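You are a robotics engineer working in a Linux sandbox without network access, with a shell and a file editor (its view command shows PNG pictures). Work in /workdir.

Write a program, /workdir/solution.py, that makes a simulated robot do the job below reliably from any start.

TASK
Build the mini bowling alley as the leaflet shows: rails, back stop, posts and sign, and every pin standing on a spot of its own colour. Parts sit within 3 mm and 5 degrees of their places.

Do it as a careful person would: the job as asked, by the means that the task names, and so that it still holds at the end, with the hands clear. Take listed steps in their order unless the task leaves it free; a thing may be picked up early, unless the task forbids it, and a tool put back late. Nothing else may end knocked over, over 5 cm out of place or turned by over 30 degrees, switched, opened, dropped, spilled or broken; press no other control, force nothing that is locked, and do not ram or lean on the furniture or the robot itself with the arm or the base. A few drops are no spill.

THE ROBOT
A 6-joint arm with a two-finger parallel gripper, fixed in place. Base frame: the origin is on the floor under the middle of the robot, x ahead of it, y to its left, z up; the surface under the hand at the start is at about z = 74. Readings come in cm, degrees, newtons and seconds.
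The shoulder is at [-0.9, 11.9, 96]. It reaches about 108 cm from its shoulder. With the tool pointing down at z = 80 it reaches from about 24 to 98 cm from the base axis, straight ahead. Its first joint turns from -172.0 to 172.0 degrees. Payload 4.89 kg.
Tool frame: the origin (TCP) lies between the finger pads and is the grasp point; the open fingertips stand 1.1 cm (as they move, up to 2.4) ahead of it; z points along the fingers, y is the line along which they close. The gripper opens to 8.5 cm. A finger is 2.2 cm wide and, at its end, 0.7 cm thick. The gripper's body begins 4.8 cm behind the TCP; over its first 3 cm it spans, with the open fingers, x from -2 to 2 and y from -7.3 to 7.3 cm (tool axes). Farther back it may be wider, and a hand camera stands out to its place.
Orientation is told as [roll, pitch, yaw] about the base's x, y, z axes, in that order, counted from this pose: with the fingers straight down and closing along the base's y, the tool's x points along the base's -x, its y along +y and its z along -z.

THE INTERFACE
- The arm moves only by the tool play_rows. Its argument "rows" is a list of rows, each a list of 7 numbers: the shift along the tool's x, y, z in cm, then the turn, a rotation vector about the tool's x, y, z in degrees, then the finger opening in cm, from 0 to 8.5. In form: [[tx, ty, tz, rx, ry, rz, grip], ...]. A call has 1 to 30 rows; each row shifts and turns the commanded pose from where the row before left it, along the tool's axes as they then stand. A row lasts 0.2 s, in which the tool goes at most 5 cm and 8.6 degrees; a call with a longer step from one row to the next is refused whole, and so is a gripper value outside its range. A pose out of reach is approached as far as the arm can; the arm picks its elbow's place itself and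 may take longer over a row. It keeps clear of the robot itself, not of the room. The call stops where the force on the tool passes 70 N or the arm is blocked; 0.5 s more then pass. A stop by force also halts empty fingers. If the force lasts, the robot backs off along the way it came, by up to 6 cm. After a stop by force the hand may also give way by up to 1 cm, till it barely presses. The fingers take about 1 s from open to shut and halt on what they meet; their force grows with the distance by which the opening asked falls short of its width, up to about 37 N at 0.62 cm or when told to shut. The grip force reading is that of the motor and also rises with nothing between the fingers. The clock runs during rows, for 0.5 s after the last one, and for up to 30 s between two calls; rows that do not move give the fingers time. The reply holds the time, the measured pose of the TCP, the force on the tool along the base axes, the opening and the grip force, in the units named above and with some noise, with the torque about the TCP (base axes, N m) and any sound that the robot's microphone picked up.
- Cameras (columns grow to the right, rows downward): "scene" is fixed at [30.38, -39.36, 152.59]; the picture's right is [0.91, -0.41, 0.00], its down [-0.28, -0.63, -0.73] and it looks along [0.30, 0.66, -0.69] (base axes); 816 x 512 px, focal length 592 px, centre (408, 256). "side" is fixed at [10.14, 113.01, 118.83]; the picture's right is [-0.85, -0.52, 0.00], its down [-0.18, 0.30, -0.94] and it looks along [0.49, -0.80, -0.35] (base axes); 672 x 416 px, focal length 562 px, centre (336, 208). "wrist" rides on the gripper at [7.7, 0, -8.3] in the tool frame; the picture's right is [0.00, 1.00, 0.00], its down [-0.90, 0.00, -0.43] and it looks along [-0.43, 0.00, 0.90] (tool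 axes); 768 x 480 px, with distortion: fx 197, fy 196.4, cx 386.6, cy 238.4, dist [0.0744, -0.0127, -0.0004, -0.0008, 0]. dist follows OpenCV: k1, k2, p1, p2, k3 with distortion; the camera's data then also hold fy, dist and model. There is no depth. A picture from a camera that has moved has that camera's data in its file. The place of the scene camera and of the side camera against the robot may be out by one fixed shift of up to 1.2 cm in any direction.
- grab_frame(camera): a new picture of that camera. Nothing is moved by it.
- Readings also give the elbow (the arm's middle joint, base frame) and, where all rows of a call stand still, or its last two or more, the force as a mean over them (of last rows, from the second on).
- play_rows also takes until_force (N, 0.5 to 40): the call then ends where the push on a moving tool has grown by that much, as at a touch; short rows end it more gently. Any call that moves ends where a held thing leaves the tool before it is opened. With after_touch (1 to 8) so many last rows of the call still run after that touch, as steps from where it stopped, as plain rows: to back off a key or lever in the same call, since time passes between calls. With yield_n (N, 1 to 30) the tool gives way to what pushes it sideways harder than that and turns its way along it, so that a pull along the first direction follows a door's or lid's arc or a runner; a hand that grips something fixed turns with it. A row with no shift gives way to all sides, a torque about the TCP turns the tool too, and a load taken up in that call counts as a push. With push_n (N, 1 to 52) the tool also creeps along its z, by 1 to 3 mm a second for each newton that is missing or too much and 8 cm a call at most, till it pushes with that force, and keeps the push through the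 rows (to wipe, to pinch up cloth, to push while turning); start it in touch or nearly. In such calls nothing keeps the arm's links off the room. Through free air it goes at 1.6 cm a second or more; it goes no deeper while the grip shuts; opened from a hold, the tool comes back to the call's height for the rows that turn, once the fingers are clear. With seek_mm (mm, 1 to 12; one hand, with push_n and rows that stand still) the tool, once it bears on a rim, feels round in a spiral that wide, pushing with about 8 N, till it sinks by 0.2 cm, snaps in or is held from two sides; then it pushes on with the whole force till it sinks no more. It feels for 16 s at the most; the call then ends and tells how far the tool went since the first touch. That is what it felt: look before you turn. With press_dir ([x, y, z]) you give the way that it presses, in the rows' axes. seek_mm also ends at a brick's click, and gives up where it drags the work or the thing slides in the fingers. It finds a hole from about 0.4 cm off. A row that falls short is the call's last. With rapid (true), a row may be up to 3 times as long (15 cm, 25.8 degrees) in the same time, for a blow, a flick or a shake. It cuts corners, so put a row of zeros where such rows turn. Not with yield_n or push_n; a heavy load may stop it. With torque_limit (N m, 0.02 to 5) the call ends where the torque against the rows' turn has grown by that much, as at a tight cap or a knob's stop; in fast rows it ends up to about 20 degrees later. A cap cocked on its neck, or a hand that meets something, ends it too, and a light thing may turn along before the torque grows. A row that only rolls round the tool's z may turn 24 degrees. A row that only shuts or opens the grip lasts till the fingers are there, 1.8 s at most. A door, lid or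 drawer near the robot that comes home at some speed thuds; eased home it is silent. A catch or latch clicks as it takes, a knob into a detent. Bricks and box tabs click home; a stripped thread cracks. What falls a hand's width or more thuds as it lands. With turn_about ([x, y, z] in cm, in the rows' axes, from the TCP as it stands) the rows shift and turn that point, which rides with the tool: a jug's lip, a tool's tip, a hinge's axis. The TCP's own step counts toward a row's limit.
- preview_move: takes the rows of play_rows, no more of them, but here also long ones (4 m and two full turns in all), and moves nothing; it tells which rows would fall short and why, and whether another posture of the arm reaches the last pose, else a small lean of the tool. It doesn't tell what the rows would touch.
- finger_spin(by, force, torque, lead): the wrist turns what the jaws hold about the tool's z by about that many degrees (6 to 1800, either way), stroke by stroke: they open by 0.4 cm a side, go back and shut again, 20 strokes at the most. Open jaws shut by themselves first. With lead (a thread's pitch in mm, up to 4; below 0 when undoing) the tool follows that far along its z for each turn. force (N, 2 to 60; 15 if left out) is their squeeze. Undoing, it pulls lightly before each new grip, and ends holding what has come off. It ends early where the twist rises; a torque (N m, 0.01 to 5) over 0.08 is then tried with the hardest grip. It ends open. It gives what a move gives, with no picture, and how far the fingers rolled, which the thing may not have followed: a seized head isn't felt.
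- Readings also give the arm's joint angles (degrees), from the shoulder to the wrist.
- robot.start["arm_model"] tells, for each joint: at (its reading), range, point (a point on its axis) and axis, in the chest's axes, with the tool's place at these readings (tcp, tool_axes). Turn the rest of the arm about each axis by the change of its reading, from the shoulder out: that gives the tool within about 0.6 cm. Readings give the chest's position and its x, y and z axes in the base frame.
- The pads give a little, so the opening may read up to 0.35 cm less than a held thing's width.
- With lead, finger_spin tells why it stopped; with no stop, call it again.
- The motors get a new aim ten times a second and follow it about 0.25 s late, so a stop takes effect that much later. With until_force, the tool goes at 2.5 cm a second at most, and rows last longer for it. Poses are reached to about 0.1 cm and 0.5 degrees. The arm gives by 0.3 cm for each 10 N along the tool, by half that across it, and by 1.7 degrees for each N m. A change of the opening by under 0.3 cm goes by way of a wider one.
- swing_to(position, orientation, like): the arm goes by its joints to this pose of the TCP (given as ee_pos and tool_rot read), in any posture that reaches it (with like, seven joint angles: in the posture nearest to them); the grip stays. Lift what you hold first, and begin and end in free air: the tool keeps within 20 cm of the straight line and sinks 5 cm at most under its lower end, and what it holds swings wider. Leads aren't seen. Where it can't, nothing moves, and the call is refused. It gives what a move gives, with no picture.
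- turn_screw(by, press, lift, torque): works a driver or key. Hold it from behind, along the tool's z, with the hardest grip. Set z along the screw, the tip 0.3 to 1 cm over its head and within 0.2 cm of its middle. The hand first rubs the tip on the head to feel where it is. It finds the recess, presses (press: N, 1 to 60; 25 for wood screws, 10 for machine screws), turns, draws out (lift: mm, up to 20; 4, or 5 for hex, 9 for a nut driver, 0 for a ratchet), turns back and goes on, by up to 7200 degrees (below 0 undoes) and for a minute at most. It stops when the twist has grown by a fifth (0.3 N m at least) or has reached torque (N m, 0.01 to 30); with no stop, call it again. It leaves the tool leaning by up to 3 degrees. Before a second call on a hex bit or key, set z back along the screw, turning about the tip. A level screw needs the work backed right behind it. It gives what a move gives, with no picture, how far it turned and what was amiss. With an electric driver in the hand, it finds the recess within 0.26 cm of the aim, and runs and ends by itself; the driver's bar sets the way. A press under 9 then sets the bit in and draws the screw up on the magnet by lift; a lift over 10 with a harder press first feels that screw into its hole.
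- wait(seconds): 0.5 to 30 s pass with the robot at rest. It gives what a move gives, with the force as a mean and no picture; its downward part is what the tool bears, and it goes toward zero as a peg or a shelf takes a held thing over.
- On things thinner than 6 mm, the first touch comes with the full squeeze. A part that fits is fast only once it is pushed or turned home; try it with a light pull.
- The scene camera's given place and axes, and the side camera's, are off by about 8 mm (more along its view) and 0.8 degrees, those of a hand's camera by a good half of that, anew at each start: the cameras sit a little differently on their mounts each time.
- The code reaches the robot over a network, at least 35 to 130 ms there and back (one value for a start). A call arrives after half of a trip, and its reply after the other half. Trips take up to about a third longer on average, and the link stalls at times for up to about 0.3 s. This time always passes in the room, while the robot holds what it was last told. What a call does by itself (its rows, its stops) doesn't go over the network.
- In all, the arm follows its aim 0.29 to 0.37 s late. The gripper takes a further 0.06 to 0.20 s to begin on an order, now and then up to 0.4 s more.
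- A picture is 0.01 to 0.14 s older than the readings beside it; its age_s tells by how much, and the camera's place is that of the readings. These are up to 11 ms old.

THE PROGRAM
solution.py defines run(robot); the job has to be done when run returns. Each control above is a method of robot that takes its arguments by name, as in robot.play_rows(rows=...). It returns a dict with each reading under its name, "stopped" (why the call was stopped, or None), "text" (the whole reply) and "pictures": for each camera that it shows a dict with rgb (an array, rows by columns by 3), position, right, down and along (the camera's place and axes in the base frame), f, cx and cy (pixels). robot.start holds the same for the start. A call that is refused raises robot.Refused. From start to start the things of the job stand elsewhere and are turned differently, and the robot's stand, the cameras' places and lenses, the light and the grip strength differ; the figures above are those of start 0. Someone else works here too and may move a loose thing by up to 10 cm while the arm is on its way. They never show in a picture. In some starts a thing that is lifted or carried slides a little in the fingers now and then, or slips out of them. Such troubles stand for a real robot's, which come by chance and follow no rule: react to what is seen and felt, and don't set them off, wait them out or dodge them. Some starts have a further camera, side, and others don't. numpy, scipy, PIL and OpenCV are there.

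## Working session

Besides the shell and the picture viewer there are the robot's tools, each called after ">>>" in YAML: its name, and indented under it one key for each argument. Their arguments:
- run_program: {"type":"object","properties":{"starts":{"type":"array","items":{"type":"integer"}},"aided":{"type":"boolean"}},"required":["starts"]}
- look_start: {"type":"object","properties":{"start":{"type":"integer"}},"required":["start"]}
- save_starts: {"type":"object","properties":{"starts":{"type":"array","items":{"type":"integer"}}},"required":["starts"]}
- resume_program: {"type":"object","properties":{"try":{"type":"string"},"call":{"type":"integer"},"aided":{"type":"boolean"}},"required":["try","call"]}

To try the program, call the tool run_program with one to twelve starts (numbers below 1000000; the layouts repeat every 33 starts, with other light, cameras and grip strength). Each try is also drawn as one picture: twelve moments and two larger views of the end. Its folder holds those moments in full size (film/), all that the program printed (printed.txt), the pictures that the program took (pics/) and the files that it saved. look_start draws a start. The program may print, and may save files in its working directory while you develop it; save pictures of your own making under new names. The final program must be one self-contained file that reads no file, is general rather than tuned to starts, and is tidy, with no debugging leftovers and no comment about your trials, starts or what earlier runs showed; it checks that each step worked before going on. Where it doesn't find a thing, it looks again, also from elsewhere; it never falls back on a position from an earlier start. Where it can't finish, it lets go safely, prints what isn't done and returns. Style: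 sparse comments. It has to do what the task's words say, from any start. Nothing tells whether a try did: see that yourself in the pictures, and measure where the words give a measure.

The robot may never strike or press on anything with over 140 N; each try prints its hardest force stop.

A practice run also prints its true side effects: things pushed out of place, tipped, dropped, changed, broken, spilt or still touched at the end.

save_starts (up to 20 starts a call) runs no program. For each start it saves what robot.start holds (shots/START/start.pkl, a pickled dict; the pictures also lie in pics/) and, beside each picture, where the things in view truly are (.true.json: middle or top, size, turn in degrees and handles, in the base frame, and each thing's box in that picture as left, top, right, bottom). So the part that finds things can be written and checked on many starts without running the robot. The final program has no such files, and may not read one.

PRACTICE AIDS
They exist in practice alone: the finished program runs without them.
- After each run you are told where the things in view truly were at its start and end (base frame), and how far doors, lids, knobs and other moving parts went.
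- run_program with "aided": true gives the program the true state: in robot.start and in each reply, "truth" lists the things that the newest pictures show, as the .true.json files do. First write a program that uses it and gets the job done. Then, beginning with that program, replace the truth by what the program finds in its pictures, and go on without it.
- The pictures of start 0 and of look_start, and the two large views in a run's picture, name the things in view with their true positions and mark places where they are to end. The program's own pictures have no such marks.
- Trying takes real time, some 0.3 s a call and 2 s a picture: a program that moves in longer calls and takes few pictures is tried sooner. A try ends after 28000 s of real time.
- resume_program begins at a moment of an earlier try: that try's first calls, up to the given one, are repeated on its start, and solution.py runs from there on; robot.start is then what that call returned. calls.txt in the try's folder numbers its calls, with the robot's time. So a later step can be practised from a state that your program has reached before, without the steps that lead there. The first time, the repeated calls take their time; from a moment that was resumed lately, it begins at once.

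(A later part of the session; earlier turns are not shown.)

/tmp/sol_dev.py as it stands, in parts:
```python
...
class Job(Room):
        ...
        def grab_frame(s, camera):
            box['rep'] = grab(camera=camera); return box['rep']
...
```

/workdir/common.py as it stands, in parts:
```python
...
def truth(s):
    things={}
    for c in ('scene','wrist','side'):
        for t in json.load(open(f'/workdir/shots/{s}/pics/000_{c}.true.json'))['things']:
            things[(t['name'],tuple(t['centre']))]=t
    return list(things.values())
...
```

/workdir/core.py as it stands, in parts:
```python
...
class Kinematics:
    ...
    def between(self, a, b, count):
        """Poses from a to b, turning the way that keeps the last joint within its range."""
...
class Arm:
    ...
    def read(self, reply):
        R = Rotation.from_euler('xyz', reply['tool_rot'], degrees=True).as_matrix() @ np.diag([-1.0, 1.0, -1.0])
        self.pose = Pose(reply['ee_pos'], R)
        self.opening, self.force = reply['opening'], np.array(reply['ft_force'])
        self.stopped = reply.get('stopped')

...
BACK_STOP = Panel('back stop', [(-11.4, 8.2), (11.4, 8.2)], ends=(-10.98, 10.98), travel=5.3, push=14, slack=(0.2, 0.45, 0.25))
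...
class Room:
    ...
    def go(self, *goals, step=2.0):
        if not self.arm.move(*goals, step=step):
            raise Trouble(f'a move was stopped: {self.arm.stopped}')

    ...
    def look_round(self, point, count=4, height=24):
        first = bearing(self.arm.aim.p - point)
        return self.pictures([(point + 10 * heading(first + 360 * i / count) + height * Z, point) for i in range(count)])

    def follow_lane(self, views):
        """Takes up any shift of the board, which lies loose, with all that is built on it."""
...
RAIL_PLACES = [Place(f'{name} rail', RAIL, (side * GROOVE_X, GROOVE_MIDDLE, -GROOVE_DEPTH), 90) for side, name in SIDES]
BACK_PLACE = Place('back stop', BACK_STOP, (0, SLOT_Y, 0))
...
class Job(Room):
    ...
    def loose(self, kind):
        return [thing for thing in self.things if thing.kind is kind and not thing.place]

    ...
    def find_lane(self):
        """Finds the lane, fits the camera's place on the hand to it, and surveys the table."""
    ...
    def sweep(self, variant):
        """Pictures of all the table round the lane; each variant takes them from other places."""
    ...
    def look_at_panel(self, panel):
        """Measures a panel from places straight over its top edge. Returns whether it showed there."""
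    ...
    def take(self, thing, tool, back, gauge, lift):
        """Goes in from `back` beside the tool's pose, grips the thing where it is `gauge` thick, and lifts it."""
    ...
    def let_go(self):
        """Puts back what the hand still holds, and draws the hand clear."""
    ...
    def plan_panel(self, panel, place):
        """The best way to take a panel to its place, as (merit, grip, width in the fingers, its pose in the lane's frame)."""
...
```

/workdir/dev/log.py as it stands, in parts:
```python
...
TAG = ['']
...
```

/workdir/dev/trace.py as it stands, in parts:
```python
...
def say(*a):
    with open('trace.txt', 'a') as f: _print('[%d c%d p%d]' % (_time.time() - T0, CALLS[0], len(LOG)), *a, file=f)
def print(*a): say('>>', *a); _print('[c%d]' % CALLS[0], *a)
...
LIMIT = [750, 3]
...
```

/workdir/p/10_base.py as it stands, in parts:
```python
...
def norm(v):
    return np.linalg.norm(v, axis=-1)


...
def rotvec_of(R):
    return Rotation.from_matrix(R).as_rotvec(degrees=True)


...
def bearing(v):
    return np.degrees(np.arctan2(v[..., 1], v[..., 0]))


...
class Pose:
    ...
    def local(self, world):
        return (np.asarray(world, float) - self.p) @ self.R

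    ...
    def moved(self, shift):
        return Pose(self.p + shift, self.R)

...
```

```bash
cd /workdir && cat build.py dev/log.py dev/trace.py dev/drop.py off.py common.py mock.py; ls dev; cat lg.sh; du -sh runs; df -h . | tail -1
```

```text
import glob,sys
dev=len(sys.argv)>1
parts=sorted(glob.glob('/workdir/p/[0-9]*.py'))
src=''.join(open(f).read() for f in parts)
open('/workdir/core.py','w').write(src)
if dev: src+=''.join('\n\n'+open(f'/workdir/dev/{n}.py').read() for n in sys.argv[1:])
open('/workdir/solution.py','w').write(src)
print(len(src.splitlines()),'lines', 'DEV' if dev else 'FINAL')
import pickle as _pickle, time as _time
np.set_printoptions(suppress=True, precision=2, linewidth=220)
LOG = []
_picture = Arm.picture
def _logged_picture(self):
    grab = self.robot.grab_frame
    box = {}
    class Proxy:
        def grab_frame(s, camera):
            box['rep'] = grab(camera=camera); return box['rep']
    robot, self.robot = self.robot, Proxy()
    try: view = _picture(self)
    finally: self.robot = robot
    pic = dict(box['rep']['pictures']['wrist']); pic['rgb'] = cv2.imencode('.png', pic['rgb'])[1]
    LOG.append(dict(pic=pic, tool=(self.pose.p, self.pose.R), opening=self.opening, mount=(self.mount.p, self.mount.R), truth=box['rep'].get('truth'), tag=TAG[0]))
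    view.index = len(LOG) - 1
    return view
TAG = ['']
Arm.picture = _logged_picture
def dump(**extra): _pickle.dump(dict(views=LOG, **extra), open('log.pkl', 'wb'))
import functools as _ft, traceback as _tb
T0 = _time.time(); CALLS = [0]; NOW = [0]; TRUTH = [None]; JOB = []
_print = print
def say(*a):
    with open('trace.txt', 'a') as f: _print('[%d c%d p%d]' % (_time.time() - T0, CALLS[0], len(LOG)), *a, file=f)
def print(*a): say('>>', *a); _print('[c%d]' % CALLS[0], *a)
def verdict(j, robot):
    T = {}
    for cam in ('scene', 'wrist'):
        for t in robot.grab_frame(camera=cam).get('truth') or []: T[t['name'], tuple(t['centre'])] = t
    if not T: return
    out = []
    for p in [p for st in STAGES for p in st]:
        key = {'post': 'post', 'rail': 'rail', 'back stop': 'back', 'sign': 'sign'}.get(p.kind.name, p.kind.name.split()[0])
        mid = p.pose.at({'post': 6.7, 'rail': 3.0, 'back': 4.1, 'sign': 2.75}.get(key, 4.2) * Z)
        c = [(norm(j.lane.local(t['centre']) - mid), t['tilt']) for t in T.values() if key in t['name']]
        out.append('%s%.2f%s' % (key[0], min(c)[0], '/%d' % min(c)[1] if min(c)[1] > 1 else '') if c else key[0] + '?')
    print('errors', ' '.join(out))
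class Abort(BaseException): pass
LIMIT = [750, 3]
class _Count:
    def __init__(s, r): s.r = r; s.start = r.start; s.Refused = r.Refused
    def __getattr__(s, n):
        f = getattr(s.r, n)
        def g(**k):
            if CALLS[0] > LIMIT[0]: raise Abort('call limit')
            CALLS[0] += 1; rep = f(**k); TRUTH[0] = rep.get('truth') or TRUTH[0]; return rep
        return g
def true_of(kind, pose):
    if not TRUTH[0]: return ''
    mid = pose.at(kind.length / 2 * Z) if isinstance(kind, Rod) else pose.at(kind.top_line[:, 1].max() / 2 * Z)
    key = {'post': 'post', 'rail': 'rail', 'back stop': 'back', 'sign': 'sign'}.get(kind.name, kind.name.split()[0])
    c = [t for t in TRUTH[0] if key in t['name']]
    if not c: return 'not in truth'
    t = min(c, key=lambda t: norm(mid - t['centre']))
    yaw = '' if isinstance(kind, Rod) else ' dyaw %.1f' % ((bearing(pose.x) - t['yaw'] + 90) % 180 - 90)
    return 'e%s t%.1f/%s%s' % ((mid - t['centre']) @ JOB[0].lane.R, angle_between(pose.z, Z), t['tilt'], yaw)
def _wrap(cls, name, after=None, before=None):
    f = getattr(cls, name)
    @_ft.wraps(f)
    def g(self, *a, **k):
        old = TAG[0]; TAG[0] = name
        pre = before(self, *a, **k) if before else None
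        try: r = f(self, *a, **k)
        finally: TAG[0] = old
        if after: after(self, r, pre, *a, **k)
        return r
    setattr(cls, name, g)
def _loc(j, p): return j.lane.local(p)
def _gr(j): return j.grip
def _note(**k): LOG[-1].update(k)
def _P(p): return (p.p, p.R)
def _load(j, r, g0):
    d = g0 @ j.grip.inverse()
    _note(kind=j.held.kind.name, pose=_P(j.arm.pose @ g0.inverse()), pivot=g0.at(PAD), first=j.first_sight[0].index, first_pose=_P(j.first_sight[1]))
    say('load', j.held.kind.name, 'None' if g0 is j.grip else 'd %s %s' % (d.p, rotvec_of(d.R)), 'at', _loc(j, r.p), true_of(j.held.kind, r))
_wrap(Job, 'look_at_load', _load, _gr)
_wrap(Job, 'look_at_panel', lambda j, r, pre, t: say('panel', t.kind.name, r, _loc(j, t.pose.p), 'yaw %.1f' % (bearing(t.pose.x) - bearing(j.lane.x)), true_of(t.kind, t.pose)))
_locate = Panel.locate
def _ploc(k, views, pose): LOG[views[-1].index].update(kind=k.name, pose=_P(pose), views=[v.index for v in views]); return _locate(k, views, pose)
Panel.locate = _ploc
_wrap(Job, 'take', None, lambda j, t, tool, back, gauge, lift: (_note(kind=t.kind.name, pose=_P(t.pose)) if isinstance(t.kind, Rod) else 0, say("take", t.kind.name, _loc(j, t.pose.p), 'tilt %.0f' % angle_between(tool.z, -t.pose.z), 'open %.1f' % j.arm.grip, true_of(t.kind, t.pose))))
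_wrap(Job, 'lower', lambda j, r, pre, *a, **k: say('lower short %.2f' % r, 'F', j.arm.force @ j.lane.R, (j.arm.stopped or '')[:12]))
_wrap(Arm, 'feel_for_gap', lambda a, r, p0, *x: say('seek', (a.pose.p - p0.p) @ JOB[0].lane.R, a.stopped), lambda a, *x: a.pose)
_wrap(Job, 'take_stock', lambda j, r, pre, v: say('stock', ' '.join(t.kind.name[:2] + ('' if t.upright else 'L') + ('*' if t.place else '') for t in j.things)))
_wrap(Job, 'look_at_pins', lambda j, r, pre, v: say('pins', ' '.join('%s%s%s(%.2f,%.2f)' % (t.kind.name[0], '' if t.upright else 'L', '*' if t.place else '', *(_loc(j, t.pose.p) - (t.place.pose.p if t.place else 0))[:2]) for t in j.things if t.kind in PINS.values())))
_wrap(Room, 'follow_lane', lambda j, r, l0, v: l0 is not j.lane and say('lane moved', l0.local(j.lane.p), '%.2f' % (bearing(j.lane.x) - bearing(l0.x))), lambda j, v: j.lane)
_wrap(Job, 'look_at_post', lambda j, r, pre, t: say('post', true_of(t.kind, t.pose)))
_wrap(Job, 'sweep'); _wrap(Job, 'take_rod'); _wrap(Job, 'set_pin'); _wrap(Job, 'find_lane', lambda j, r, pre: say('lane', j.lane.p, '%.2f' % bearing(j.lane.x)))
def _lg(j):
    say('let_go'); LIMIT[1] -= 1
    if LIMIT[1] < 0: raise Abort('troubles')
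_wrap(Job, 'let_go', None, _lg)
def _panel_pre(j, t): return t.pose

_init = Job.__init__
def _ji(self, robot): _init(self, robot); JOB.append(self)
Job.__init__ = _ji
_run = run
def run(robot):
    try: _run(_Count(robot))
    except Abort as a: print('ABORT', a)
    except Exception: print(_tb.format_exc())
    finally:
        j = JOB[0]
        if j.lane: verdict(j, robot); dump(lane=_P(j.lane), mount=_P(j.arm.mount))
        say('end')
import random as _rnd
DROP = {'post': [0, 1], 'sign': [0], 'pin': [0, 3, 6, 8]}
_SEEN = {}; _LEFT = [None]; LIMIT[:] = [1700, 16]
_take0 = Job.take
def _take(j, thing, tool, back, gauge, lift):
    key = 'pin' if thing.kind in PINS.values() else thing.kind.name
    n = len([t for t in j.things if t.place and (t.kind in PINS.values() if key == 'pin' else t.kind is thing.kind)])
    _LEFT[0] = None
    if lift and n in DROP.get(key, []) and (key, n) not in _SEEN:
        _SEEN[key, n] = 1; _LEFT[0] = _rnd.Random(int(j.lane.p[0] * 1e4) + len(_SEEN)).randint(3, 22)
    _take0(j, thing, tool, back, gauge, lift)
Job.take = _take
_play0 = Arm.play
def _play(a, rows, **o):
    j = JOB[0]
    if _LEFT[0] is None or not j.held or a.grip > 0: return _play0(a, rows, **o)
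    if len(rows) <= _LEFT[0] and not o:
        _LEFT[0] -= len(rows); return _play0(a, rows, **o)
    k = 0 if o else _LEFT[0]; _LEFT[0] = None
    rows = [[*map(float, r), 0.0 if i < k - 1 else j.gauge + 1.2] for i, r in enumerate(([] if o else list(rows[:k + 2])) + [np.zeros(6)] * 2)]
    a.read(a.robot.play_rows(rows=rows)); say('DROP', j.held.kind.name, j.lane.local(a.pose.p))
    _play0(a, np.zeros((1, 6))); a.stopped = 'test drop'
Arm.play = _play
_ts = Job.take_stock
def _ts2(j, v):
    _ts(j, v)
    say('loose', [(t.kind.name[:2], j.lane.local(t.middle).round(1).tolist(), true_of(t.kind, t.pose)) for t in j.things if not t.place and not t.upright], 'racks', len(j.racks))
Job.take_stock = _ts2
from core import *
from common import *
import time,glob
np.set_printoptions(suppress=True,precision=2,linewidth=220)
def mkview(e,mount):
    pic=dict(e['pic']); pic['rgb']=cv2.imdecode(pic['rgb'],1)
    class R:
        def grab_frame(s,camera): return {'pictures':{'wrist':pic}}
    a=Arm.__new__(Arm); a.robot=R(); a.pose=Pose(*e['tool']); a.opening=e['opening']; a.mount=mount
    v=a.picture(); v.tag=e['tag']; v.truth=e['truth']; v.opening=e['opening']; return v
def load(run,tags=None,idx=None):
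    d=pickle.load(open(f'/workdir/runs/{run}/log.pkl','rb')); m=Pose(*d['mount'])
    V=[]
    for i,e in enumerate(d['views']):
        if (tags is None or any(e['tag'].startswith(t) for t in tags)) and (idx is None or i in idx): V.append(mkview(e,m)); V[-1].index=i
    return V,Pose(*d['lane']),m
def bgr(v): return np.ascontiguousarray(v.rgb[...,::-1].astype(np.uint8))
S13=[2,4,8,9,13,20,25,28]
_D={}
def raw(run):
    if run not in _D: _D[run]=pickle.load(open(f'/workdir/runs/{run}/log.pkl','rb'))
    return _D[run]
def get(run,i):
    d=raw(run); e=d['views'][i]; v=mkview(e,Pose(*d['mount'])); v.index=i; v.e=e
    v.guess=Pose(*e['pose']) if 'pose' in e else None
    return v
def tagged(run,tag,kind=''):
    return [i for i,e in enumerate(raw(run)['views']) if e['tag']==tag and kind in e.get('kind','')]
def mosaic(ims,cols=2,name='v/a.png'):
    ims=list(ims)+[np.zeros_like(ims[0])]*(-len(ims)%cols)
    cv2.imwrite('/workdir/'+name,np.vstack([np.hstack(ims[i:i+cols]) for i in range(0,len(ims),cols)]))
def dots(im,v,pts,col=(0,0,255),K=1,o=(0,0)):
    for a in v.pixel(np.reshape(pts,(-1,3))): cv2.circle(im,(int(round((a[0]-o[0]+.5)*K-.5)),int(round((a[1]-o[1]+.5)*K-.5))),1,col,-1)
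    return im
def crop(v,x,y,w,h,K): return cv2.resize(bgr(v)[y:y+h,x:x+w],None,fx=K,fy=K,interpolation=cv2.INTER_CUBIC)
import numpy as np, pickle, json, cv2
def truth(s):
    things={}
    for c in ('scene','wrist','side'):
        for t in json.load(open(f'/workdir/shots/{s}/pics/000_{c}.true.json'))['things']:
            things[(t['name'],tuple(t['centre']))]=t
    return list(things.values())
def true_lane(s):
    T=truth(s); b=[t for t in T if t['name']=='back stop'][0]; r=[t for t in T if t['name']=='side rail']
    a=np.radians(b['yaw']); 
    rc=np.mean([t['centre'] for t in r],0)[:2]
    for a in (a,a+np.pi):
        X=np.array([np.cos(a),np.sin(a)]);Y=np.array([-X[1],X[0]])
        if (rc-b['centre'][:2])@Y>0: break
    o=np.array(b['centre'][:2])-7.6*X+26.5*Y
    return np.r_[o,76.3],a
from off import *
def make_job(s,flip=False,built=True,jit=2.6):
    class R: start=pickle.load(open(f'/workdir/shots/{s}/start.pkl','rb'))
    j=Job(R()); o,a=true_lane(s); j.lane=L=Pose(o,turn(np.degrees(a)*Z))
    up=L.R@[np.sin(np.radians(30)),0,np.cos(np.radians(30))]; normal=L.R@[np.cos(np.radians(30)),0,-np.sin(np.radians(30))]
    import core; core.find_stand_end=lambda v,l,s: np.sign(s)*26.2; j.fence_off([],Pose(L.at([18.3,jit,-2.3]),axes(up,unit(np.cross(normal,Z)))),20.7); j.fixtures[1].pose=j.fixtures[1].pose.moved(-jit*L.y)
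    for t in truth(s):
        if 'pin' in t['name']:
            k=PINS[t['name'].split()[0]]; c=np.array(t['centre'])
            if t['tilt']<45: j.things.append(Thing(k,Pose(c-4.22*Z)))
            else:
                d=heading(t['yaw']+90.); d=d*np.sign(d@(c-L.at([4.6,30,0])))*(-1 if flip else 1)
                j.things.append(Thing(k,Pose(c-4.25*d,axes(d,Z))))
    if built:
        for st in STAGES[:4]:
            for p in st: t=Thing(p.kind,L@p.pose); t.place=p; j.things.append(t)
    def go(*goals,step=2): j.arm.aim=j.arm.pose=goals[-1]
    j.go=go
    go(Pose(L.at([0,-10,26]),axes(-Z,-X)))
    return j
def dry(j,verbose=False):
    out=[]
    for st in STAGES[4:]:
        for _ in range(30):
            if not j.empty(st): break
            try:
                (rod,pick,pose),place=j.choose_move(j.empty(st))
                room,tool,back,j.arm.grip=pick[:4]; j.arm.opening=j.arm.grip
                j.travel(tool.moved(back)); j.go(tool)
                rod.pose=Pose(rod.pose.p,axes(rod.pose.z,np.cross(rod.pose.z,tool.y))); rod.moves+=1
                j.held,j.grip,rod.place=rod,rod.pose.inverse()@tool,None; j.arm.opening=rod.kind.width(pick.hold)
                tilt=angle_between(tool.z,-rod.pose.z)
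                j.go(tool.moved(5*Z))
                if not rod.upright: j.travel((pose@j.grip).moved(10*Z))
                j.travel((pose@j.grip).moved(3*Z)); j.held=None
                was=rod.upright; rod.pose,rod.place=pose,place; j.go((pose@j.grip)@Pose(-5*Z))
                if not place or not was or room<0.4: out.append('%s%s%.0f%s(%.1f)'%(rod.kind.name[0],'' if was else 'L' if pick.hold>5 else 'Lbody',tilt,'' if place else '>S' if rod.upright else '>L',room))
            except Trouble as e:
                out.append('TROUBLE %s: %s'%(e,[(t.kind.name[0],j.lane.local(t.middle)[:2].round(0).tolist(),round(norm((t.middle-j.kin.base)[:2]))) for t in j.things if not t.place and any(p.kind is t.kind for p in st)])); j.held=None; break
    return out
if __name__=='__main__':
    import sys
    from multiprocessing import Pool
    def one(a):
        t=time.time(); j=make_job(*a)
        if a[1] and all(t.upright for t in j.things): return None
        r=dry(j); return '%s %s %.0fs %s'%(a[0],'flip' if a[1] else '',time.time()-t,' '.join(r))
    ss=[int(a) for a in sys.argv[1:]] or range(33)
    with Pool(2) as p:
        for r in p.imap(one,[(s,f) for s in ss for f in (False,True)]):
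            if r: print(r,flush=True)
drop.py
flick.py
log.py
panels.py
survey.py
trace.py
#!/bin/bash
sed 's/array//g; s/stopped in row 5: it sank.*/sank/; s/stopped in r$/S/; s/  */ /g; s/\[ /[/g; s/ \]/]/g' runs/$1/trace.txt | cut -c1-${W:-125} | sed -n "${2:-1,999}p"
4.4G	runs
/dev/vda        252G  6.0G   76G   8% /
```

```bash
cd /workdir && grep -H -i -E "left the|slipped|no longer|held thing" runs/*/printed.txt | cut -c1-260; echo; grep -H "load" runs/0{15,16,17,21,22,24,25}*/trace.txt 2>/dev/null | awk -F'd \\[' '{split($2,a," "); if (a[3]+0>0.5 || a[3]+0<-0.5) print}' | cut -c1-200 | head -30; ls runs/025_start6; tail -22 runs/025_start6/calls.txt | cut -c1-200 | head -0; grep -n -i "left" runs/*/calls.txt | head -20 | cut -c1-250
```

```text
runs/014_start0/printed.txt:rail: a move was stopped: stopped in row 7: the held thing left the tool; the commanded pose is now the measured one
runs/022_start20/printed.txt:[c186] sign: a move was stopped: stopped in row 10: the held thing left the tool; the commanded pose is now the measured one
runs/024_start5/printed.txt:[c167] post: a move was stopped: stopped in row 8: the held thing left the tool; the commanded pose is now the measured one
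runs/025_start3/printed.txt:[c120] back stop: a move was stopped: stopped in row 7: the held thing left the tool; the commanded pose is now the measured one
runs/025_start6/printed.txt:[c71] rail: a move was stopped: stopped in row 9: the held thing left the tool; the commanded pose is now the measured one

runs/024_start35/trace.txt:[168 c70 p33] load rail d [-0.15 -0.   -0.91] [0.  2.1 0. ] at [-9.73  0.61  2.13] e[ 0.05  0.13 -0.12] t2.2/2 dyaw -0.2
runs/024_start5/trace.txt:[173 c73 p34] load rail d [-0.02 -0.   -0.51] [-0.   0.9 -0. ] at [-9.72  0.8   2.5 ] e[-0.03  0.07  0.17] t0.8/2 dyaw -0.2
pics
printed.txt
solution.py
trace.txttail: cannot open 'runs/025_start6/calls.txt' for reading: No such file or directory
```

```bash
cd /workdir && W=150 ./lg.sh 025_start6 | head -30; W=150 ./lg.sh 025_start3 | head -50; ls runs/025_start6/pics | wc -l; python - <<'E'
from common import *
for t in truth(0):
    print(t)
E
```

```text
[130 c61 p30] stock bl bl bl bl gr gr gr ye ye re ra ra ba si po po
[130 c61 p30] loose [] racks 0
[130 c61 p30] lane [57.38 20.99 76.33] 0.04
[145 c65 p32] panel rail True [14.5 0.05 -1.17] yaw 90.0 e[0.08 0.03 0.01] t0.2/0 dyaw 0.0
[145 c65 p32] take rail [14.5 0.05 -1.17] tilt 0 open 2.0 e[0.08 0.03 0.01] t0.2/0 dyaw 0.0
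[152 c71 p33] >> rail: a move was stopped: stopped in row 9: the held thing left the tool; the commanded pose is now the measured one
[152 c71 p33] let_go
[204 c121 p57] stock bl bl bl bl gr gr gr ye ye re ra ra ba si po po
[204 c121 p57] loose [] racks 0
[211 c127 p60] panel rail False [9.2 -7.2 -2.33] yaw 84.4 e[-1.62 -7.2 -0.45] t0.0/60 dyaw -6.6
[211 c127 p60] >> rail: it does not show where it was
[211 c127 p60] let_go
[256 c177 p84] stock bl bl bl bl gr gr gr ye ye re ra ra ba si po po
[256 c177 p84] loose [] racks 0
[272 c183 p87] panel rail False [9.2 -6.8 -2.33] yaw 78.8 e[-1.62 -6.8 -0.45] t0.0/60 dyaw -12.2
[272 c183 p87] >> rail: it does not show where it was
[272 c183 p87] let_go
[345 c233 p111] stock bl bl bl bl gr gr gr ye ye re ra ra ba si po po
[345 c233 p111] loose [] racks 0
[133 c61 p30] stock bl bl bl blL gr gr gr ye ye re ra ra ba si po po
[133 c61 p30] loose [('bl', [-17.0, 27.4, -0.8], 'e[-0.05 -0.04 0.03] t90.2/90')] racks 0
[133 c61 p30] lane [57.39 15.98 76.35] 0.02
[149 c65 p32] panel rail True [14.5 0.09 -1.09] yaw 90.0 e[0.09 0.07 0.11] t0.0/0 dyaw -0.0
[149 c65 p32] take rail [14.5 0.09 -1.09] tilt 0 open 2.0 e[0.09 0.07 0.11] t0.0/0 dyaw -0.0
[157 c72 p34] load rail d [-0. 0. -0.] [0. 0. -0.] at [-9.94 0.71 3.12] e[-0.05 0.08 0.12] t0.1/0 dyaw 0.1
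[159 c75 p34] lower short 0.48 F [0.2 1. 0.4] S
[161 c76 p35] load rail d [-0.07 0. -0.12] [-0. 0.97 0.] at [-9.74 0.64 -0.58] e[0.05 0.09 0.02] t1.4/1 dyaw 0.1
[174 c77 p35] seek [-0.41 0.2 -0.49] sank
[176 c78 p36] lane moved [-0.25 -0.04 0.] -0.24
[176 c78 p36] load rail d [-0.01 0. 0.02] [0. 0.15 -0.] at [-9.84 0.95 -0.94] e[-0.03 0.15 0.06] t0.6/1 dyaw -0.1
[183 c85 p38] panel rail True [-9.72 0.83 -0.91] yaw 89.9 e[0.02 0.11 0.09] t0.0/0 dyaw -0.3
[189 c90 p40] panel rail True [18.92 0.19 -1.11] yaw 90.2 e[0.06 0.07 0.08] t0.2/0 dyaw 0.0
[190 c90 p40] take rail [18.92 0.19 -1.11] tilt 0 open 2.0 e[0.06 0.07 0.08] t0.2/0 dyaw 0.0
[198 c98 p42] load rail d [0. -0. -0.] [0. -0. 0.] at [9.8 0.69 3.02] e[0.03 0.1 0.02] t0.2/0 dyaw 0.1
[200 c101 p42] lower short 0.40 F [-0.2 0.3 0.6] S
[201 c102 p43] lane moved [-0.05 -0.03 0.] -0.10
[201 c102 p43] load rail d [-0.07 0. -0.1] [-0. 0.98 0.] at [9.88 0.73 -0.63] e[-0.03 0.06 -0.04] t1.3/1 dyaw -0.2
[209 c103 p43] seek [-0.38 -0.02 -0.41] sank
[210 c104 p44] lane moved [-0.14 -0.09 0.] -0.28
[210 c104 p44] load rail d [-0.03 0. -0.05] [0. 0.38 -0.] at [9.85 0.93 -0.99] e[0.01 0.08 0.01] t2.0/2 dyaw 0.3
[218 c111 p46] panel rail True [9.95 0.84 -0.97] yaw 89.9 e[0.11 -0.04 0.03] t0.2/0 dyaw 0.3
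[222 c115 p48] panel back stop True [8.35 -26.33 -1.11] yaw 0.6 e[0.01 -0.09 0.04] t0.2/0 dyaw 0.0
[222 c115 p48] take back stop [8.35 -26.33 -1.11] tilt 0 open 2.0 e[0.01 -0.09 0.04] t0.2/0 dyaw 0.0
[227 c120 p49] >> back stop: a move was stopped: stopped in row 7: the held thing left the tool; the commanded pose is now the measured one
[227 c120 p49] let_go
[282 c170 p73] stock bl bl bl blL gr gr gr ye ye re ra* ra* ba si po po
[282 c170 p73] loose [('bl', [-16.9, 27.4, -0.8], 'e[-0.03 -0.03 0.03] t90.8/90')] racks 14
[296 c174 p75] panel back stop True [8.39 -26.34 -1.16] yaw 0.6 e[0.06 -0.1 -0.01] t0.0/0 dyaw 0.0
[296 c174 p75] take back stop [8.39 -26.34 -1.16] tilt 0 open 2.0 e[0.06 -0.1 -0.01] t0.0/0 dyaw 0.0
[308 c181 p77] lane moved [0.07 0.01 0.] 0.05
[308 c181 p77] load back stop d [0. 0. 0.] [-0. 0. 0.] at [0.12 -16.8 8.36] e[0.08 0.03 0.01] t0.0/0 dyaw 0.4
[316 c185 p77] lower short -0.09 F [-0.29 -1.1 8.4] 
[317 c186 p78] load back stop d [-0. -0. 0.01] [0. -0. 0.] at [0.07 -16.72 -0.08] e[0.02 0.03 -0.03] t0.2/0 dyaw 0.3
[327 c193 p80] panel back stop True [-0.02 -16.76 -0.01] yaw 0.0 e[-0.05 -0.02 0.04] t0.0/0 dyaw 0.5
[333 c199 p83] post e[0.01 0.05 -0.09] t0.1/0
[340 c205 p86] post e[0.01 0.01 -0.11] t0.2/0
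[344 c207 p87] take post [9.36 -38.18 -1.58] tilt 0 open 2.8 e[0.01 0.05 -0.09] t0.1/0
[352 c213 p88] DROP post [2. -30. 20.16]
[353 c214 p88] >> post: a move was stopped: test drop
[353 c214 p88] let_go
232
{'name': 'side rail', 'centre': [71.8, 26.0, 78.2], 'size': [38.4, 0.3, 6.1], 'yaw': -90.0, 'tilt': 0, 'foot_top_z': [75.2, 81.3], 'box': [247, 175, 357, 263]}
{'name': 'side rail', 'centre': [76.0, 26.0, 78.2], 'size': [38.4, 0.3, 6.1], 'yaw': -90.0, 'tilt': 0, 'foot_top_z': [75.2, 81.3], 'box': [228, 172, 342, 257]}
{'name': 'back stop', 'centre': [65.0, -0.5, 79.3], 'size': [22.8, 0.3, 8.2], 'yaw': 0.0, 'tilt': 0, 'foot_top_z': [75.2, 83.4], 'box': [355, 156, 445, 196]}
{'name': 'dowel post', 'centre': [60.0, -12.5, 81.6], 'size': [1.0, 1.0, 13.5], 'yaw': -90.0, 'tilt': 0, 'foot_top_z': [74.9, 88.4], 'box': [436, 133, 442, 169]}
{'name': 'dowel post', 'centre': [66.0, -12.5, 81.6], 'size': [1.0, 1.0, 13.5], 'yaw': -90.0, 'tilt': 0, 'foot_top_z': [74.9, 88.4], 'box': [414, 130, 419, 165]}
{'name': 'strike sign', 'centre': [67.3, -4.2, 77.6], 'size': [15.6, 1.6, 5.5], 'yaw': 6.0, 'tilt': 0, 'foot_top_z': [74.9, 80.4]}
{'name': 'red bottle pin', 'centre': [48.0, 53.3, 79.1], 'size': [3.0, 2.9, 8.5], 'yaw': -6.0, 'tilt': 0, 'foot_top_z': [74.9, 83.4], 'box': [328, 269, 349, 329]}
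{'name': 'yellow bottle pin', 'centre': [62.5, 74.8, 78.2], 'size': [3.0, 2.9, 8.5], 'yaw': -15.0, 'tilt': 0, 'foot_top_z': [74.0, 82.5], 'box': [136, 315, 165, 383]}
{'name': 'yellow bottle pin', 'centre': [55.8, 65.5, 79.1], 'size': [3.0, 2.9, 8.5], 'yaw': -90.0, 'tilt': 0, 'foot_top_z': [74.9, 83.4], 'box': [227, 291, 252, 356]}
{'name': 'green bottle pin', 'centre': [60.5, 52.5, 79.1], 'size': [3.0, 2.9, 8.5], 'yaw': 59.0, 'tilt': 0, 'foot_top_z': [74.9, 83.4], 'box': [264, 247, 283, 302]}
{'name': 'green bottle pin', 'centre': [74.0, 54.4, 79.1], 'size': [3.0, 2.9, 8.5], 'yaw': 80.0, 'tilt': 0, 'foot_top_z': [74.9, 83.4], 'box': [190, 234, 211, 286]}
{'name': 'green bottle pin', 'centre': [85.1, 59.3, 78.2], 'size': [3.0, 2.9, 8.5], 'yaw': 179.0, 'tilt': 0, 'foot_top_z': [74.0, 82.5], 'box': [121, 235, 143, 286]}
{'name': 'blue bottle pin', 'centre': [41.3, 69.2, 78.2], 'size': [3.0, 2.9, 8.5], 'yaw': -18.0, 'tilt': 0, 'foot_top_z': [74.0, 82.5], 'box': [301, 344, 328, 416]}
{'name': 'blue bottle pin', 'centre': [49.1, 64.3, 79.1], 'size': [3.0, 2.9, 8.5], 'yaw': 152.0, 'tilt': 0, 'foot_top_z': [74.9, 83.4], 'box': [274, 300, 298, 367]}
{'name': 'blue bottle pin', 'centre': [84.1, 54.1, 78.2], 'size': [3.0, 2.9, 8.5], 'yaw': 52.0, 'tilt': 0, 'foot_top_z': [74.0, 82.5], 'box': [150, 226, 170, 275]}
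{'name': 'blue bottle pin', 'centre': [57.2, 57.9, 79.1], 'size': [3.0, 2.9, 8.5], 'yaw': -145.0, 'tilt': 0, 'foot_top_z': [74.9, 83.4], 'box': [256, 266, 278, 326]}
```

```bash
cd /workdir && cat > dev/scatter.py <<'E'
import random as _rnd
LIMIT[:] = [1700, 16]
def _build(j):
    j.find_lane()
    rnd = _rnd.Random(int(j.lane.p[0] * 1e4))
    plan = [(RAIL_PLACES, 'rail'), (RAIL_PLACES[1:], 'rail'), ([BACK_PLACE], 'back')]
    for places, key in plan:
        kind, place = places[0].kind, places[0]
        panel = max(j.loose(kind), key=lambda p: j.plan_panel(p, place)[0])
        if not j.look_at_panel(panel):
            say('not seen'); j.things.remove(panel); continue
        merit, grip, gauge, target = j.plan_panel(panel, place)
        j.arm.grip = gauge + 1.5
        try:
            j.take(panel, panel.pose @ grip, 4 * Z, gauge, lift=6)
            goal = (j.lane @ target @ j.grip).moved((kind.travel + 3) * Z)
            f = rnd.uniform(0.1, 1.0)
            a = j.arm.aim
            n = int(norm(goal.p - a.p) / 3) + 1
            p, R, _ = j.kin.between(a, goal, n)
            rows, at = [], a
            for i in range(n):
                nxt = Pose(p[i], R[i]); rows.append([*map(float, np.r_[at.local(p[i]), rotvec_of(at.R.T @ R[i])]), 0.0 if i < f * n - 2 else 1.7]); at = nxt
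            j.arm.read(j.arm.robot.play_rows(rows=rows + [[0.] * 6 + [1.7]] * 3))
            j.arm.aim, j.arm.grip = j.arm.pose, 1.7
            say('DROP', kind.name, 'f %.2f' % f, j.arm.stopped)
        except Trouble as t: say('trouble', t)
        j.let_go() if j.held else j.things.remove(panel)
        j.go(j.arm.aim.moved(10 * Z))
        v = j.sweep(1 if kind is BACK_STOP else 2) if place is not RAIL_PLACES[1] else []
        j.follow_lane(v) if v else 0
        TAG[0] = 'x'
        T = [t for t in j.arm.robot.grab_frame(camera='scene')['truth'] if key in t['name']]
        say([(t['name'], j.lane.local(t['centre']).round(1).tolist(), t['yaw'] - round(bearing(j.lane.x)), t['tilt']) for t in T])
        for t in T:
            if t['tilt'] > 5:
                TAG[0] = 'close'; j.look_round(np.array(t['centre']), 3, 22); TAG[0] = ''
Job.build = _build
E
python build.py log trace scatter
cat > mon.sh <<'E'
#!/bin/bash
# logs peak memory use
while true; do echo "$(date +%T) $(free -m | awk '/Mem/{print $3}') $(ps -eo rss,comm --sort=-rss | head -9 | tail -8 | awk '{printf "%d ", $1/1024}')" >> /workdir/mem.log; sleep 15; done
E
chmod +x mon.sh; (setsid nohup ./mon.sh >/dev/null 2>&1 &)
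```

```text
1991 lines DEV
```

>>> run_program:
  starts: [14,16,18]
  aided: true

```text
start 14: the program ran to its end; ended at 324 s after 226 calls; force stops 0; side effects: none; picture: runs/026_start14/film.png
truly, at the start (base frame, cm): side rail middle [81.8, -14.0, 78.2], turned -90.0 degrees; side rail middle [86.0, -14.0, 78.2], turned -90.0 degrees; back stop middle [75.0, -40.5, 79.3], turned 0.0 degrees; dowel post middle [70.0, -52.5, 81.6], turned -90.0 degrees; dowel post middle [76.0, -52.5, 81.6], turned -90.0 degrees; strike sign middle [66.6, -64.4, 76.7], turned 151.0 degrees; red bottle pin middle [59.0, 19.5, 79.1], turned 75.0 degrees; yellow bottle pin middle [84.2, 28.5, 79.1], turned -69.0 degrees; yellow bottle pin middle [59.4, 24.7, 79.1], turned 180.0 degrees; green bottle pin middle [67.4, 34.7, 78.2], turned -41.0 degrees; green bottle pin middle [85.5, 17.0, 79.1], turned 66.0 degrees; green bottle pin middle [86.7, 11.6, 79.1], turned -10.0 degrees; blue bottle pin middle [66.5, 18.5, 79.1], turned -10.0 degrees; blue bottle pin middle [57.5, 12.9, 79.1], turned -21.0 degrees; blue bottle pin middle [73.9, 24.4, 79.1], turned -149.0 degrees; blue bottle pin middle [65.6, 11.3, 79.1], turned 46.0 degrees
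truly, at the end (base frame, cm): side rail middle [68.2, -13.2, 76.4], turned -90.0 degrees; side rail middle [78.0, -13.5, 77.4], turned -90.0 degrees; back stop middle [75.0, -40.5, 79.3], turned 0.0 degrees; dowel post middle [70.0, -52.5, 81.6], turned -90.0 degrees; dowel post middle [76.0, -52.5, 81.6], turned -90.0 degrees; strike sign middle [66.6, -64.4, 76.7], turned 151.0 degrees; red bottle pin middle [59.0, 19.5, 79.1], turned 75.0 degrees; yellow bottle pin middle [84.2, 28.5, 79.1], turned -69.0 degrees; yellow bottle pin middle [59.4, 24.7, 79.1], turned 180.0 degrees; green bottle pin middle [67.4, 34.7, 78.2], turned -41.0 degrees; green bottle pin middle [85.5, 17.0, 79.1], turned 66.0 degrees; green bottle pin middle [86.7, 11.6, 79.1], turned -10.0 degrees; blue bottle pin middle [66.5, 18.5, 79.1], turned -10.0 degrees; blue bottle pin middle [57.5, 12.9, 79.1], turned -21.0 degrees; blue bottle pin middle [73.9, 24.4, 79.1], turned -149.0 degrees; blue bottle pin middle [65.6, 11.3, 79.1], turned 46.0 degrees
[c224] Not done: left rail, right rail, back stop, left post, right post, sign, blue pin on spot 1, blue pin on spot 2, blue pin on spot 3, blue pin on spot 4, green pin on spot 5, green pin on spot 6, green pin on spot 7, yellow pin on spot 8, yellow pin on spot 9, red pin on spot 10
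[c224] errors r10.79/90 r1.30/37 b12.40 p20.88 p18.63 s32.62 b38.53 b38.20 b38.41 b39.14 g42.00 g39.62 g37.63 y44.18 y44.98 r35.71

start 16: the program ran to its end; ended at 28 s after 14 calls; force stops 0; side effects: none; picture: runs/026_start16/film.png
truly, at the start (base frame, cm): side rail middle [71.8, 16.0, 78.2], turned -90.0 degrees; side rail middle [76.0, 16.0, 78.2], turned -90.0 degrees; back stop middle [65.0, -10.5, 79.3], turned 0.0 degrees; dowel post middle [60.0, -22.5, 81.6], turned -90.0 degrees; dowel post middle [66.0, -22.5, 81.6], turned -90.0 degrees; strike sign middle [57.6, -15.9, 77.6], turned 5.0 degrees; red bottle pin middle [48.4, 56.2, 79.1], turned -21.0 degrees; yellow bottle pin middle [55.8, 49.2, 79.1], turned 99.0 degrees; yellow bottle pin middle [57.5, 67.2, 78.2], turned -44.0 degrees; green bottle pin middle [47.6, 50.9, 79.1], turned -110.0 degrees; green bottle pin middle [76.7, 58.7, 79.1], turned 55.0 degrees; green bottle pin middle [69.3, 45.2, 79.1], turned 50.0 degrees; blue bottle pin middle [48.0, 43.8, 79.1], turned -10.0 degrees; blue bottle pin middle [60.0, 43.8, 79.1], turned 78.0 degrees; blue bottle pin middle [92.0, 50.1, 78.2], turned -56.0 degrees; blue bottle pin middle [64.3, 64.1, 78.2], turned 126.0 degrees
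truly, at the end (base frame, cm): side rail middle [71.8, 16.0, 78.2], turned -90.0 degrees; side rail middle [76.0, 16.0, 78.2], turned -90.0 degrees; back stop middle [65.0, -10.5, 79.3], turned 0.0 degrees; dowel post middle [60.0, -22.5, 81.6], turned -90.0 degrees; dowel post middle [66.0, -22.5, 81.6], turned -90.0 degrees; strike sign middle [57.6, -15.9, 77.6], turned 5.0 degrees; red bottle pin middle [48.4, 56.2, 79.1], turned -21.0 degrees; yellow bottle pin middle [55.8, 49.2, 79.1], turned 99.0 degrees; yellow bottle pin middle [57.5, 67.2, 78.2], turned -44.0 degrees; green bottle pin middle [47.6, 50.9, 79.1], turned -110.0 degrees; green bottle pin middle [76.7, 58.7, 79.1], turned 55.0 degrees; green bottle pin middle [69.3, 45.2, 79.1], turned 50.0 degrees; blue bottle pin middle [48.0, 43.8, 79.1], turned -10.0 degrees; blue bottle pin middle [60.0, 43.8, 79.1], turned 78.0 degrees; blue bottle pin middle [92.0, 50.1, 78.2], turned -56.0 degrees; blue bottle pin middle [64.3, 64.1, 78.2], turned 126.0 degrees
[c12] Stopped: the spots could not be measured
[c14] Not done: left rail, right rail, back stop, left post, right post, sign, blue pin on spot 1, blue pin on spot 2, blue pin on spot 3, blue pin on spot 4, green pin on spot 5, green pin on spot 6, green pin on spot 7, yellow pin on spot 8, yellow pin on spot 9, red pin on spot 10

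start 18: the program ran to its end; ended at 304 s after 219 calls; force stops 0; side effects: none; picture: runs/026_start18/film.png
truly, at the start (base frame, cm): side rail middle [76.8, -19.0, 78.2], turned -90.0 degrees; side rail middle [81.0, -19.0, 78.2], turned -90.0 degrees; back stop middle [70.0, -45.5, 79.3], turned 0.0 degrees; dowel post middle [65.0, -57.5, 81.6], turned -90.0 degrees; dowel post middle [71.0, -57.5, 81.6], turned -90.0 degrees; strike sign middle [56.7, -61.5, 77.6], turned 7.0 degrees; red bottle pin middle [54.3, 8.8, 79.1], turned -135.0 degrees; yellow bottle pin middle [57.5, 15.4, 79.1], turned 115.0 degrees; yellow bottle pin middle [44.4, 23.1, 78.2], turned -169.0 degrees; green bottle pin middle [67.6, 7.5, 79.1], turned -179.0 degrees; green bottle pin middle [55.2, 22.6, 79.1], turned 52.0 degrees; green bottle pin middle [68.6, 15.3, 79.1], turned -98.0 degrees; blue bottle pin middle [60.8, 8.1, 79.1], turned -90.0 degrees; blue bottle pin middle [62.9, 15.0, 79.1], turned 110.0 degrees; blue bottle pin middle [54.3, 31.3, 78.2], turned 80.0 degrees; blue bottle pin middle [89.1, 24.3, 78.2], turned 127.0 degrees
truly, at the end (base frame, cm): side rail middle [78.8, -18.9, 78.2], turned -90.0 degrees; side rail middle [81.1, -19.0, 78.2], turned -90.0 degrees; back stop middle [68.6, -41.6, 78.1], turned 0.0 degrees; dowel post middle [65.0, -57.5, 81.6], turned -90.0 degrees; dowel post middle [71.0, -57.5, 81.6], turned -90.0 degrees; strike sign middle [56.7, -61.5, 77.6], turned 7.0 degrees; red bottle pin middle [54.3, 8.8, 79.1], turned -135.0 degrees; yellow bottle pin middle [57.5, 15.4, 79.1], turned 115.0 degrees; yellow bottle pin middle [44.4, 23.1, 78.2], turned -169.0 degrees; green bottle pin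 middle [67.6, 7.5, 79.1], turned -179.0 degrees; green bottle pin middle [55.2, 22.6, 79.1], turned 52.0 degrees; green bottle pin middle [68.6, 15.3, 79.1], turned -98.0 degrees; blue bottle pin middle [60.8, 8.1, 79.1], turned -90.0 degrees; blue bottle pin middle [62.9, 15.0, 79.1], turned 110.0 degrees; blue bottle pin middle [54.3, 31.3, 78.2], turned 80.0 degrees; blue bottle pin middle [89.1, 24.3, 78.2], turned 127.0 degrees
[c217] Not done: left rail, right rail, back stop, left post, right post, sign, blue pin on spot 1, blue pin on spot 2, blue pin on spot 3, blue pin on spot 4, green pin on spot 5, green pin on spot 6, green pin on spot 7, yellow pin on spot 8, yellow pin on spot 9, red pin on spot 10
[c217] errors r26.22/43 r6.65/43 b8.83/41 p20.88 p18.64 s25.66 b40.34 b40.01 b40.18 b40.86 g36.81 g35.89 g35.51 y39.60 y40.15 r30.13
```

```bash
cd /workdir && tail -25 mem.log | awk '{print $1,$2,$3,$4,$5,$6,$7,$8}' | sort -k2 -n | tail -3; cat runs/026_start16/trace.txt; cut -c1-150 runs/026_start16/calls.txt; ls runs/026_start16/pics; for s in 14 18; do W=260 ./lg.sh 026_start$s; done; python - <<'E'
import cv2,glob,numpy as np
fs=sorted(glob.glob('/workdir/runs/026_start16/pics/*wrist.png'))
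ims=[cv2.imread(f) for f in fs][:8]
ims+= [np.zeros_like(ims[0])]*(len(ims)%2)
cv2.imwrite('/workdir/v/a.png',np.vstack([np.hstack(ims[i:i+2]) for i in range(0,len(ims),2)]))
E
```

```text
[30 c12 p6] >> Stopped: the spots could not be measured
[30 c12 p6] let_go
[32 c14 p6] >> Not done: left rail, right rail, back stop, left post, right post, sign, blue pin on spot 1, blue pin on spot 2, blue pin on spot 3, blue pin on spot 4, green pin on spot 5, green pin on spot 6, green pin on spot 7, yellow pin on spot 8, yellow pin on spot 9, red pin on spot 10
[32 c14 p6] end
1 4.5 s play_rows
2 4.6 s grab_frame
3 9.3 s play_rows
4 9.3 s grab_frame
5 12.0 s play_rows
6 12.0 s grab_frame
7 16.8 s play_rows
8 16.9 s grab_frame
9 21.8 s play_rows
10 21.8 s grab_frame
11 24.6 s play_rows
12 24.6 s grab_frame
13 27.0 s play_rows
14 27.9 s play_rows
000_scene.json
000_scene.png
000_side.json
000_side.png
000_wrist.json
000_wrist.png
002_wrist.json
002_wrist.png
005_wrist.json
005_wrist.png
007_wrist.json
007_wrist.png
010_wrist.json
010_wrist.png
012_wrist.json
012_wrist.png
015_wrist.json
015_wrist.png
[138 c61 p30] stock bl bl bl bl gr gr gr ye ye re ra ra ba si po po
[138 c61 p30] lane [67.4 -13.99 76.28] 0.07
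[161 c65 p32] panel rail True [14.5 0.1 -1.16] yaw 90.0 e[0.1 0.13 -0.03] t0.3/0 dyaw 0.0
[161 c65 p32] take rail [14.5 0.1 -1.16] tilt 0 open 2.0 e[0.1 0.13 -0.03] t0.3/0 dyaw 0.0
[179 c72 p33] DROP rail f 0.58 None
[179 c72 p33] let_go
[253 c124 p57] [('side rail', [0.8, 0.8, 0.1], -90.0, 90), ('side rail', [18.6, -0.0, 1.9], -90.0, 0)]
[275 c135 p62] panel rail True [18.73 0.05 -1.1] yaw 89.9 e[0.12 0.09 0.03] t0.2/0 dyaw 0.0
[275 c135 p62] take rail [18.73 0.05 -1.1] tilt 0 open 2.0 e[0.12 0.09 0.03] t0.2/0 dyaw 0.0
[292 c142 p63] DROP rail f 0.95 None
[292 c142 p63] let_go
[296 c146 p63] [('side rail', [0.8, 0.8, 0.1], -90.0, 90), ('side rail', [10.6, 0.5, 1.1], -90.0, 37)]
[325 c164 p72] panel back stop True [7.54 -26.59 -1.09] yaw 0.0 e[-0.04 -0.07 -0.] t0.2/0 dyaw 0.1
[325 c164 p72] take back stop [7.54 -26.59 -1.09] tilt 0 open 2.0 e[-0.04 -0.07 -0.] t0.2/0 dyaw 0.1
[337 c170 p73] DROP back stop f 0.22 None
[337 c170 p73] let_go
[405 c222 p97] [('back stop', [7.6, -26.5, 3.0], 0.0, 0)]
[405 c222 p97] let_go
[406 c224 p97] >> Not done: left rail, right rail, back stop, left post, right post, sign, blue pin on spot 1, blue pin on spot 2, blue pin on spot 3, blue pin on spot 4, green pin on spot 5, green pin on spot 6, green pin on spot 7, yellow pin on spot 8, yell
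[408 c224 p97] >> errors r10.79/90 r1.30/37 b12.40 p20.88 p18.63 s32.62 b38.53 b38.20 b38.41 b39.14 g42.00 g39.62 g37.63 y44.18 y44.98 r35.71
[408 c224 p97] end
[134 c61 p30] stock bl bl bl bl gr gr gr ye ye re ra ra ba si po po
[134 c61 p30] lane [62.39 -19. 76.32] 0.08
[158 c65 p32] panel rail True [14.5 0.07 -1.18] yaw 90.0 e[0.09 0.1 -0.01] t0.1/0 dyaw 0.1
[158 c65 p32] take rail [14.5 0.07 -1.18] tilt 0 open 2.0 e[0.09 0.1 -0.01] t0.1/0 dyaw 0.1
[172 c71 p33] DROP rail f 0.17 None
[172 c71 p33] let_go
[244 c123 p57] [('side rail', [16.4, 0.1, 1.9], -90.0, 43), ('side rail', [18.7, -0.0, 1.9], -90.0, 1)]
[266 c134 p62] panel rail True [18.79 -0.01 -1.07] yaw 90.2 e[0.08 0.01 0.1] t0.2/1 dyaw 0.3
[266 c134 p62] take rail [18.79 -0.01 -1.07] tilt 0 open 2.0 e[0.08 0.01 0.1] t0.2/1 dyaw 0.3
[279 c139 p62] trouble the hand met something on its way in
[282 c141 p62] [('side rail', [16.4, 0.1, 1.9], -90.0, 43), ('side rail', [18.7, -0.0, 1.9], -90.0, 1)]
[296 c151 p67] panel back stop True [7.55 -26.54 -1.1] yaw 0.0 e[-0.01 -0.02 0.02] t0.1/0 dyaw 0.1
[296 c151 p67] take back stop [7.55 -26.54 -1.1] tilt 0 open 2.0 e[-0.01 -0.02 0.02] t0.1/0 dyaw 0.1
[309 c157 p68] DROP back stop f 0.55 None
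[309 c157 p68] let_go
[377 c209 p92] [('back stop', [6.2, -22.6, 1.8], 0.0, 41)]
[387 c215 p95] let_go
[388 c217 p95] >> Not done: left rail, right rail, back stop, left post, right post, sign, blue pin on spot 1, blue pin on spot 2, blue pin on spot 3, blue pin on spot 4, green pin on spot 5, green pin on spot 6, green pin on spot 7, yellow pin on spot 8, yell
[390 c217 p95] >> errors r26.22/43 r6.65/43 b8.83/41 p20.88 p18.64 s25.66 b40.34 b40.01 b40.18 b40.86 g36.81 g35.89 g35.51 y39.60 y40.15 r30.13
[390 c217 p95] endtail: cannot open 'mem.log' for reading: No such file or directory
```

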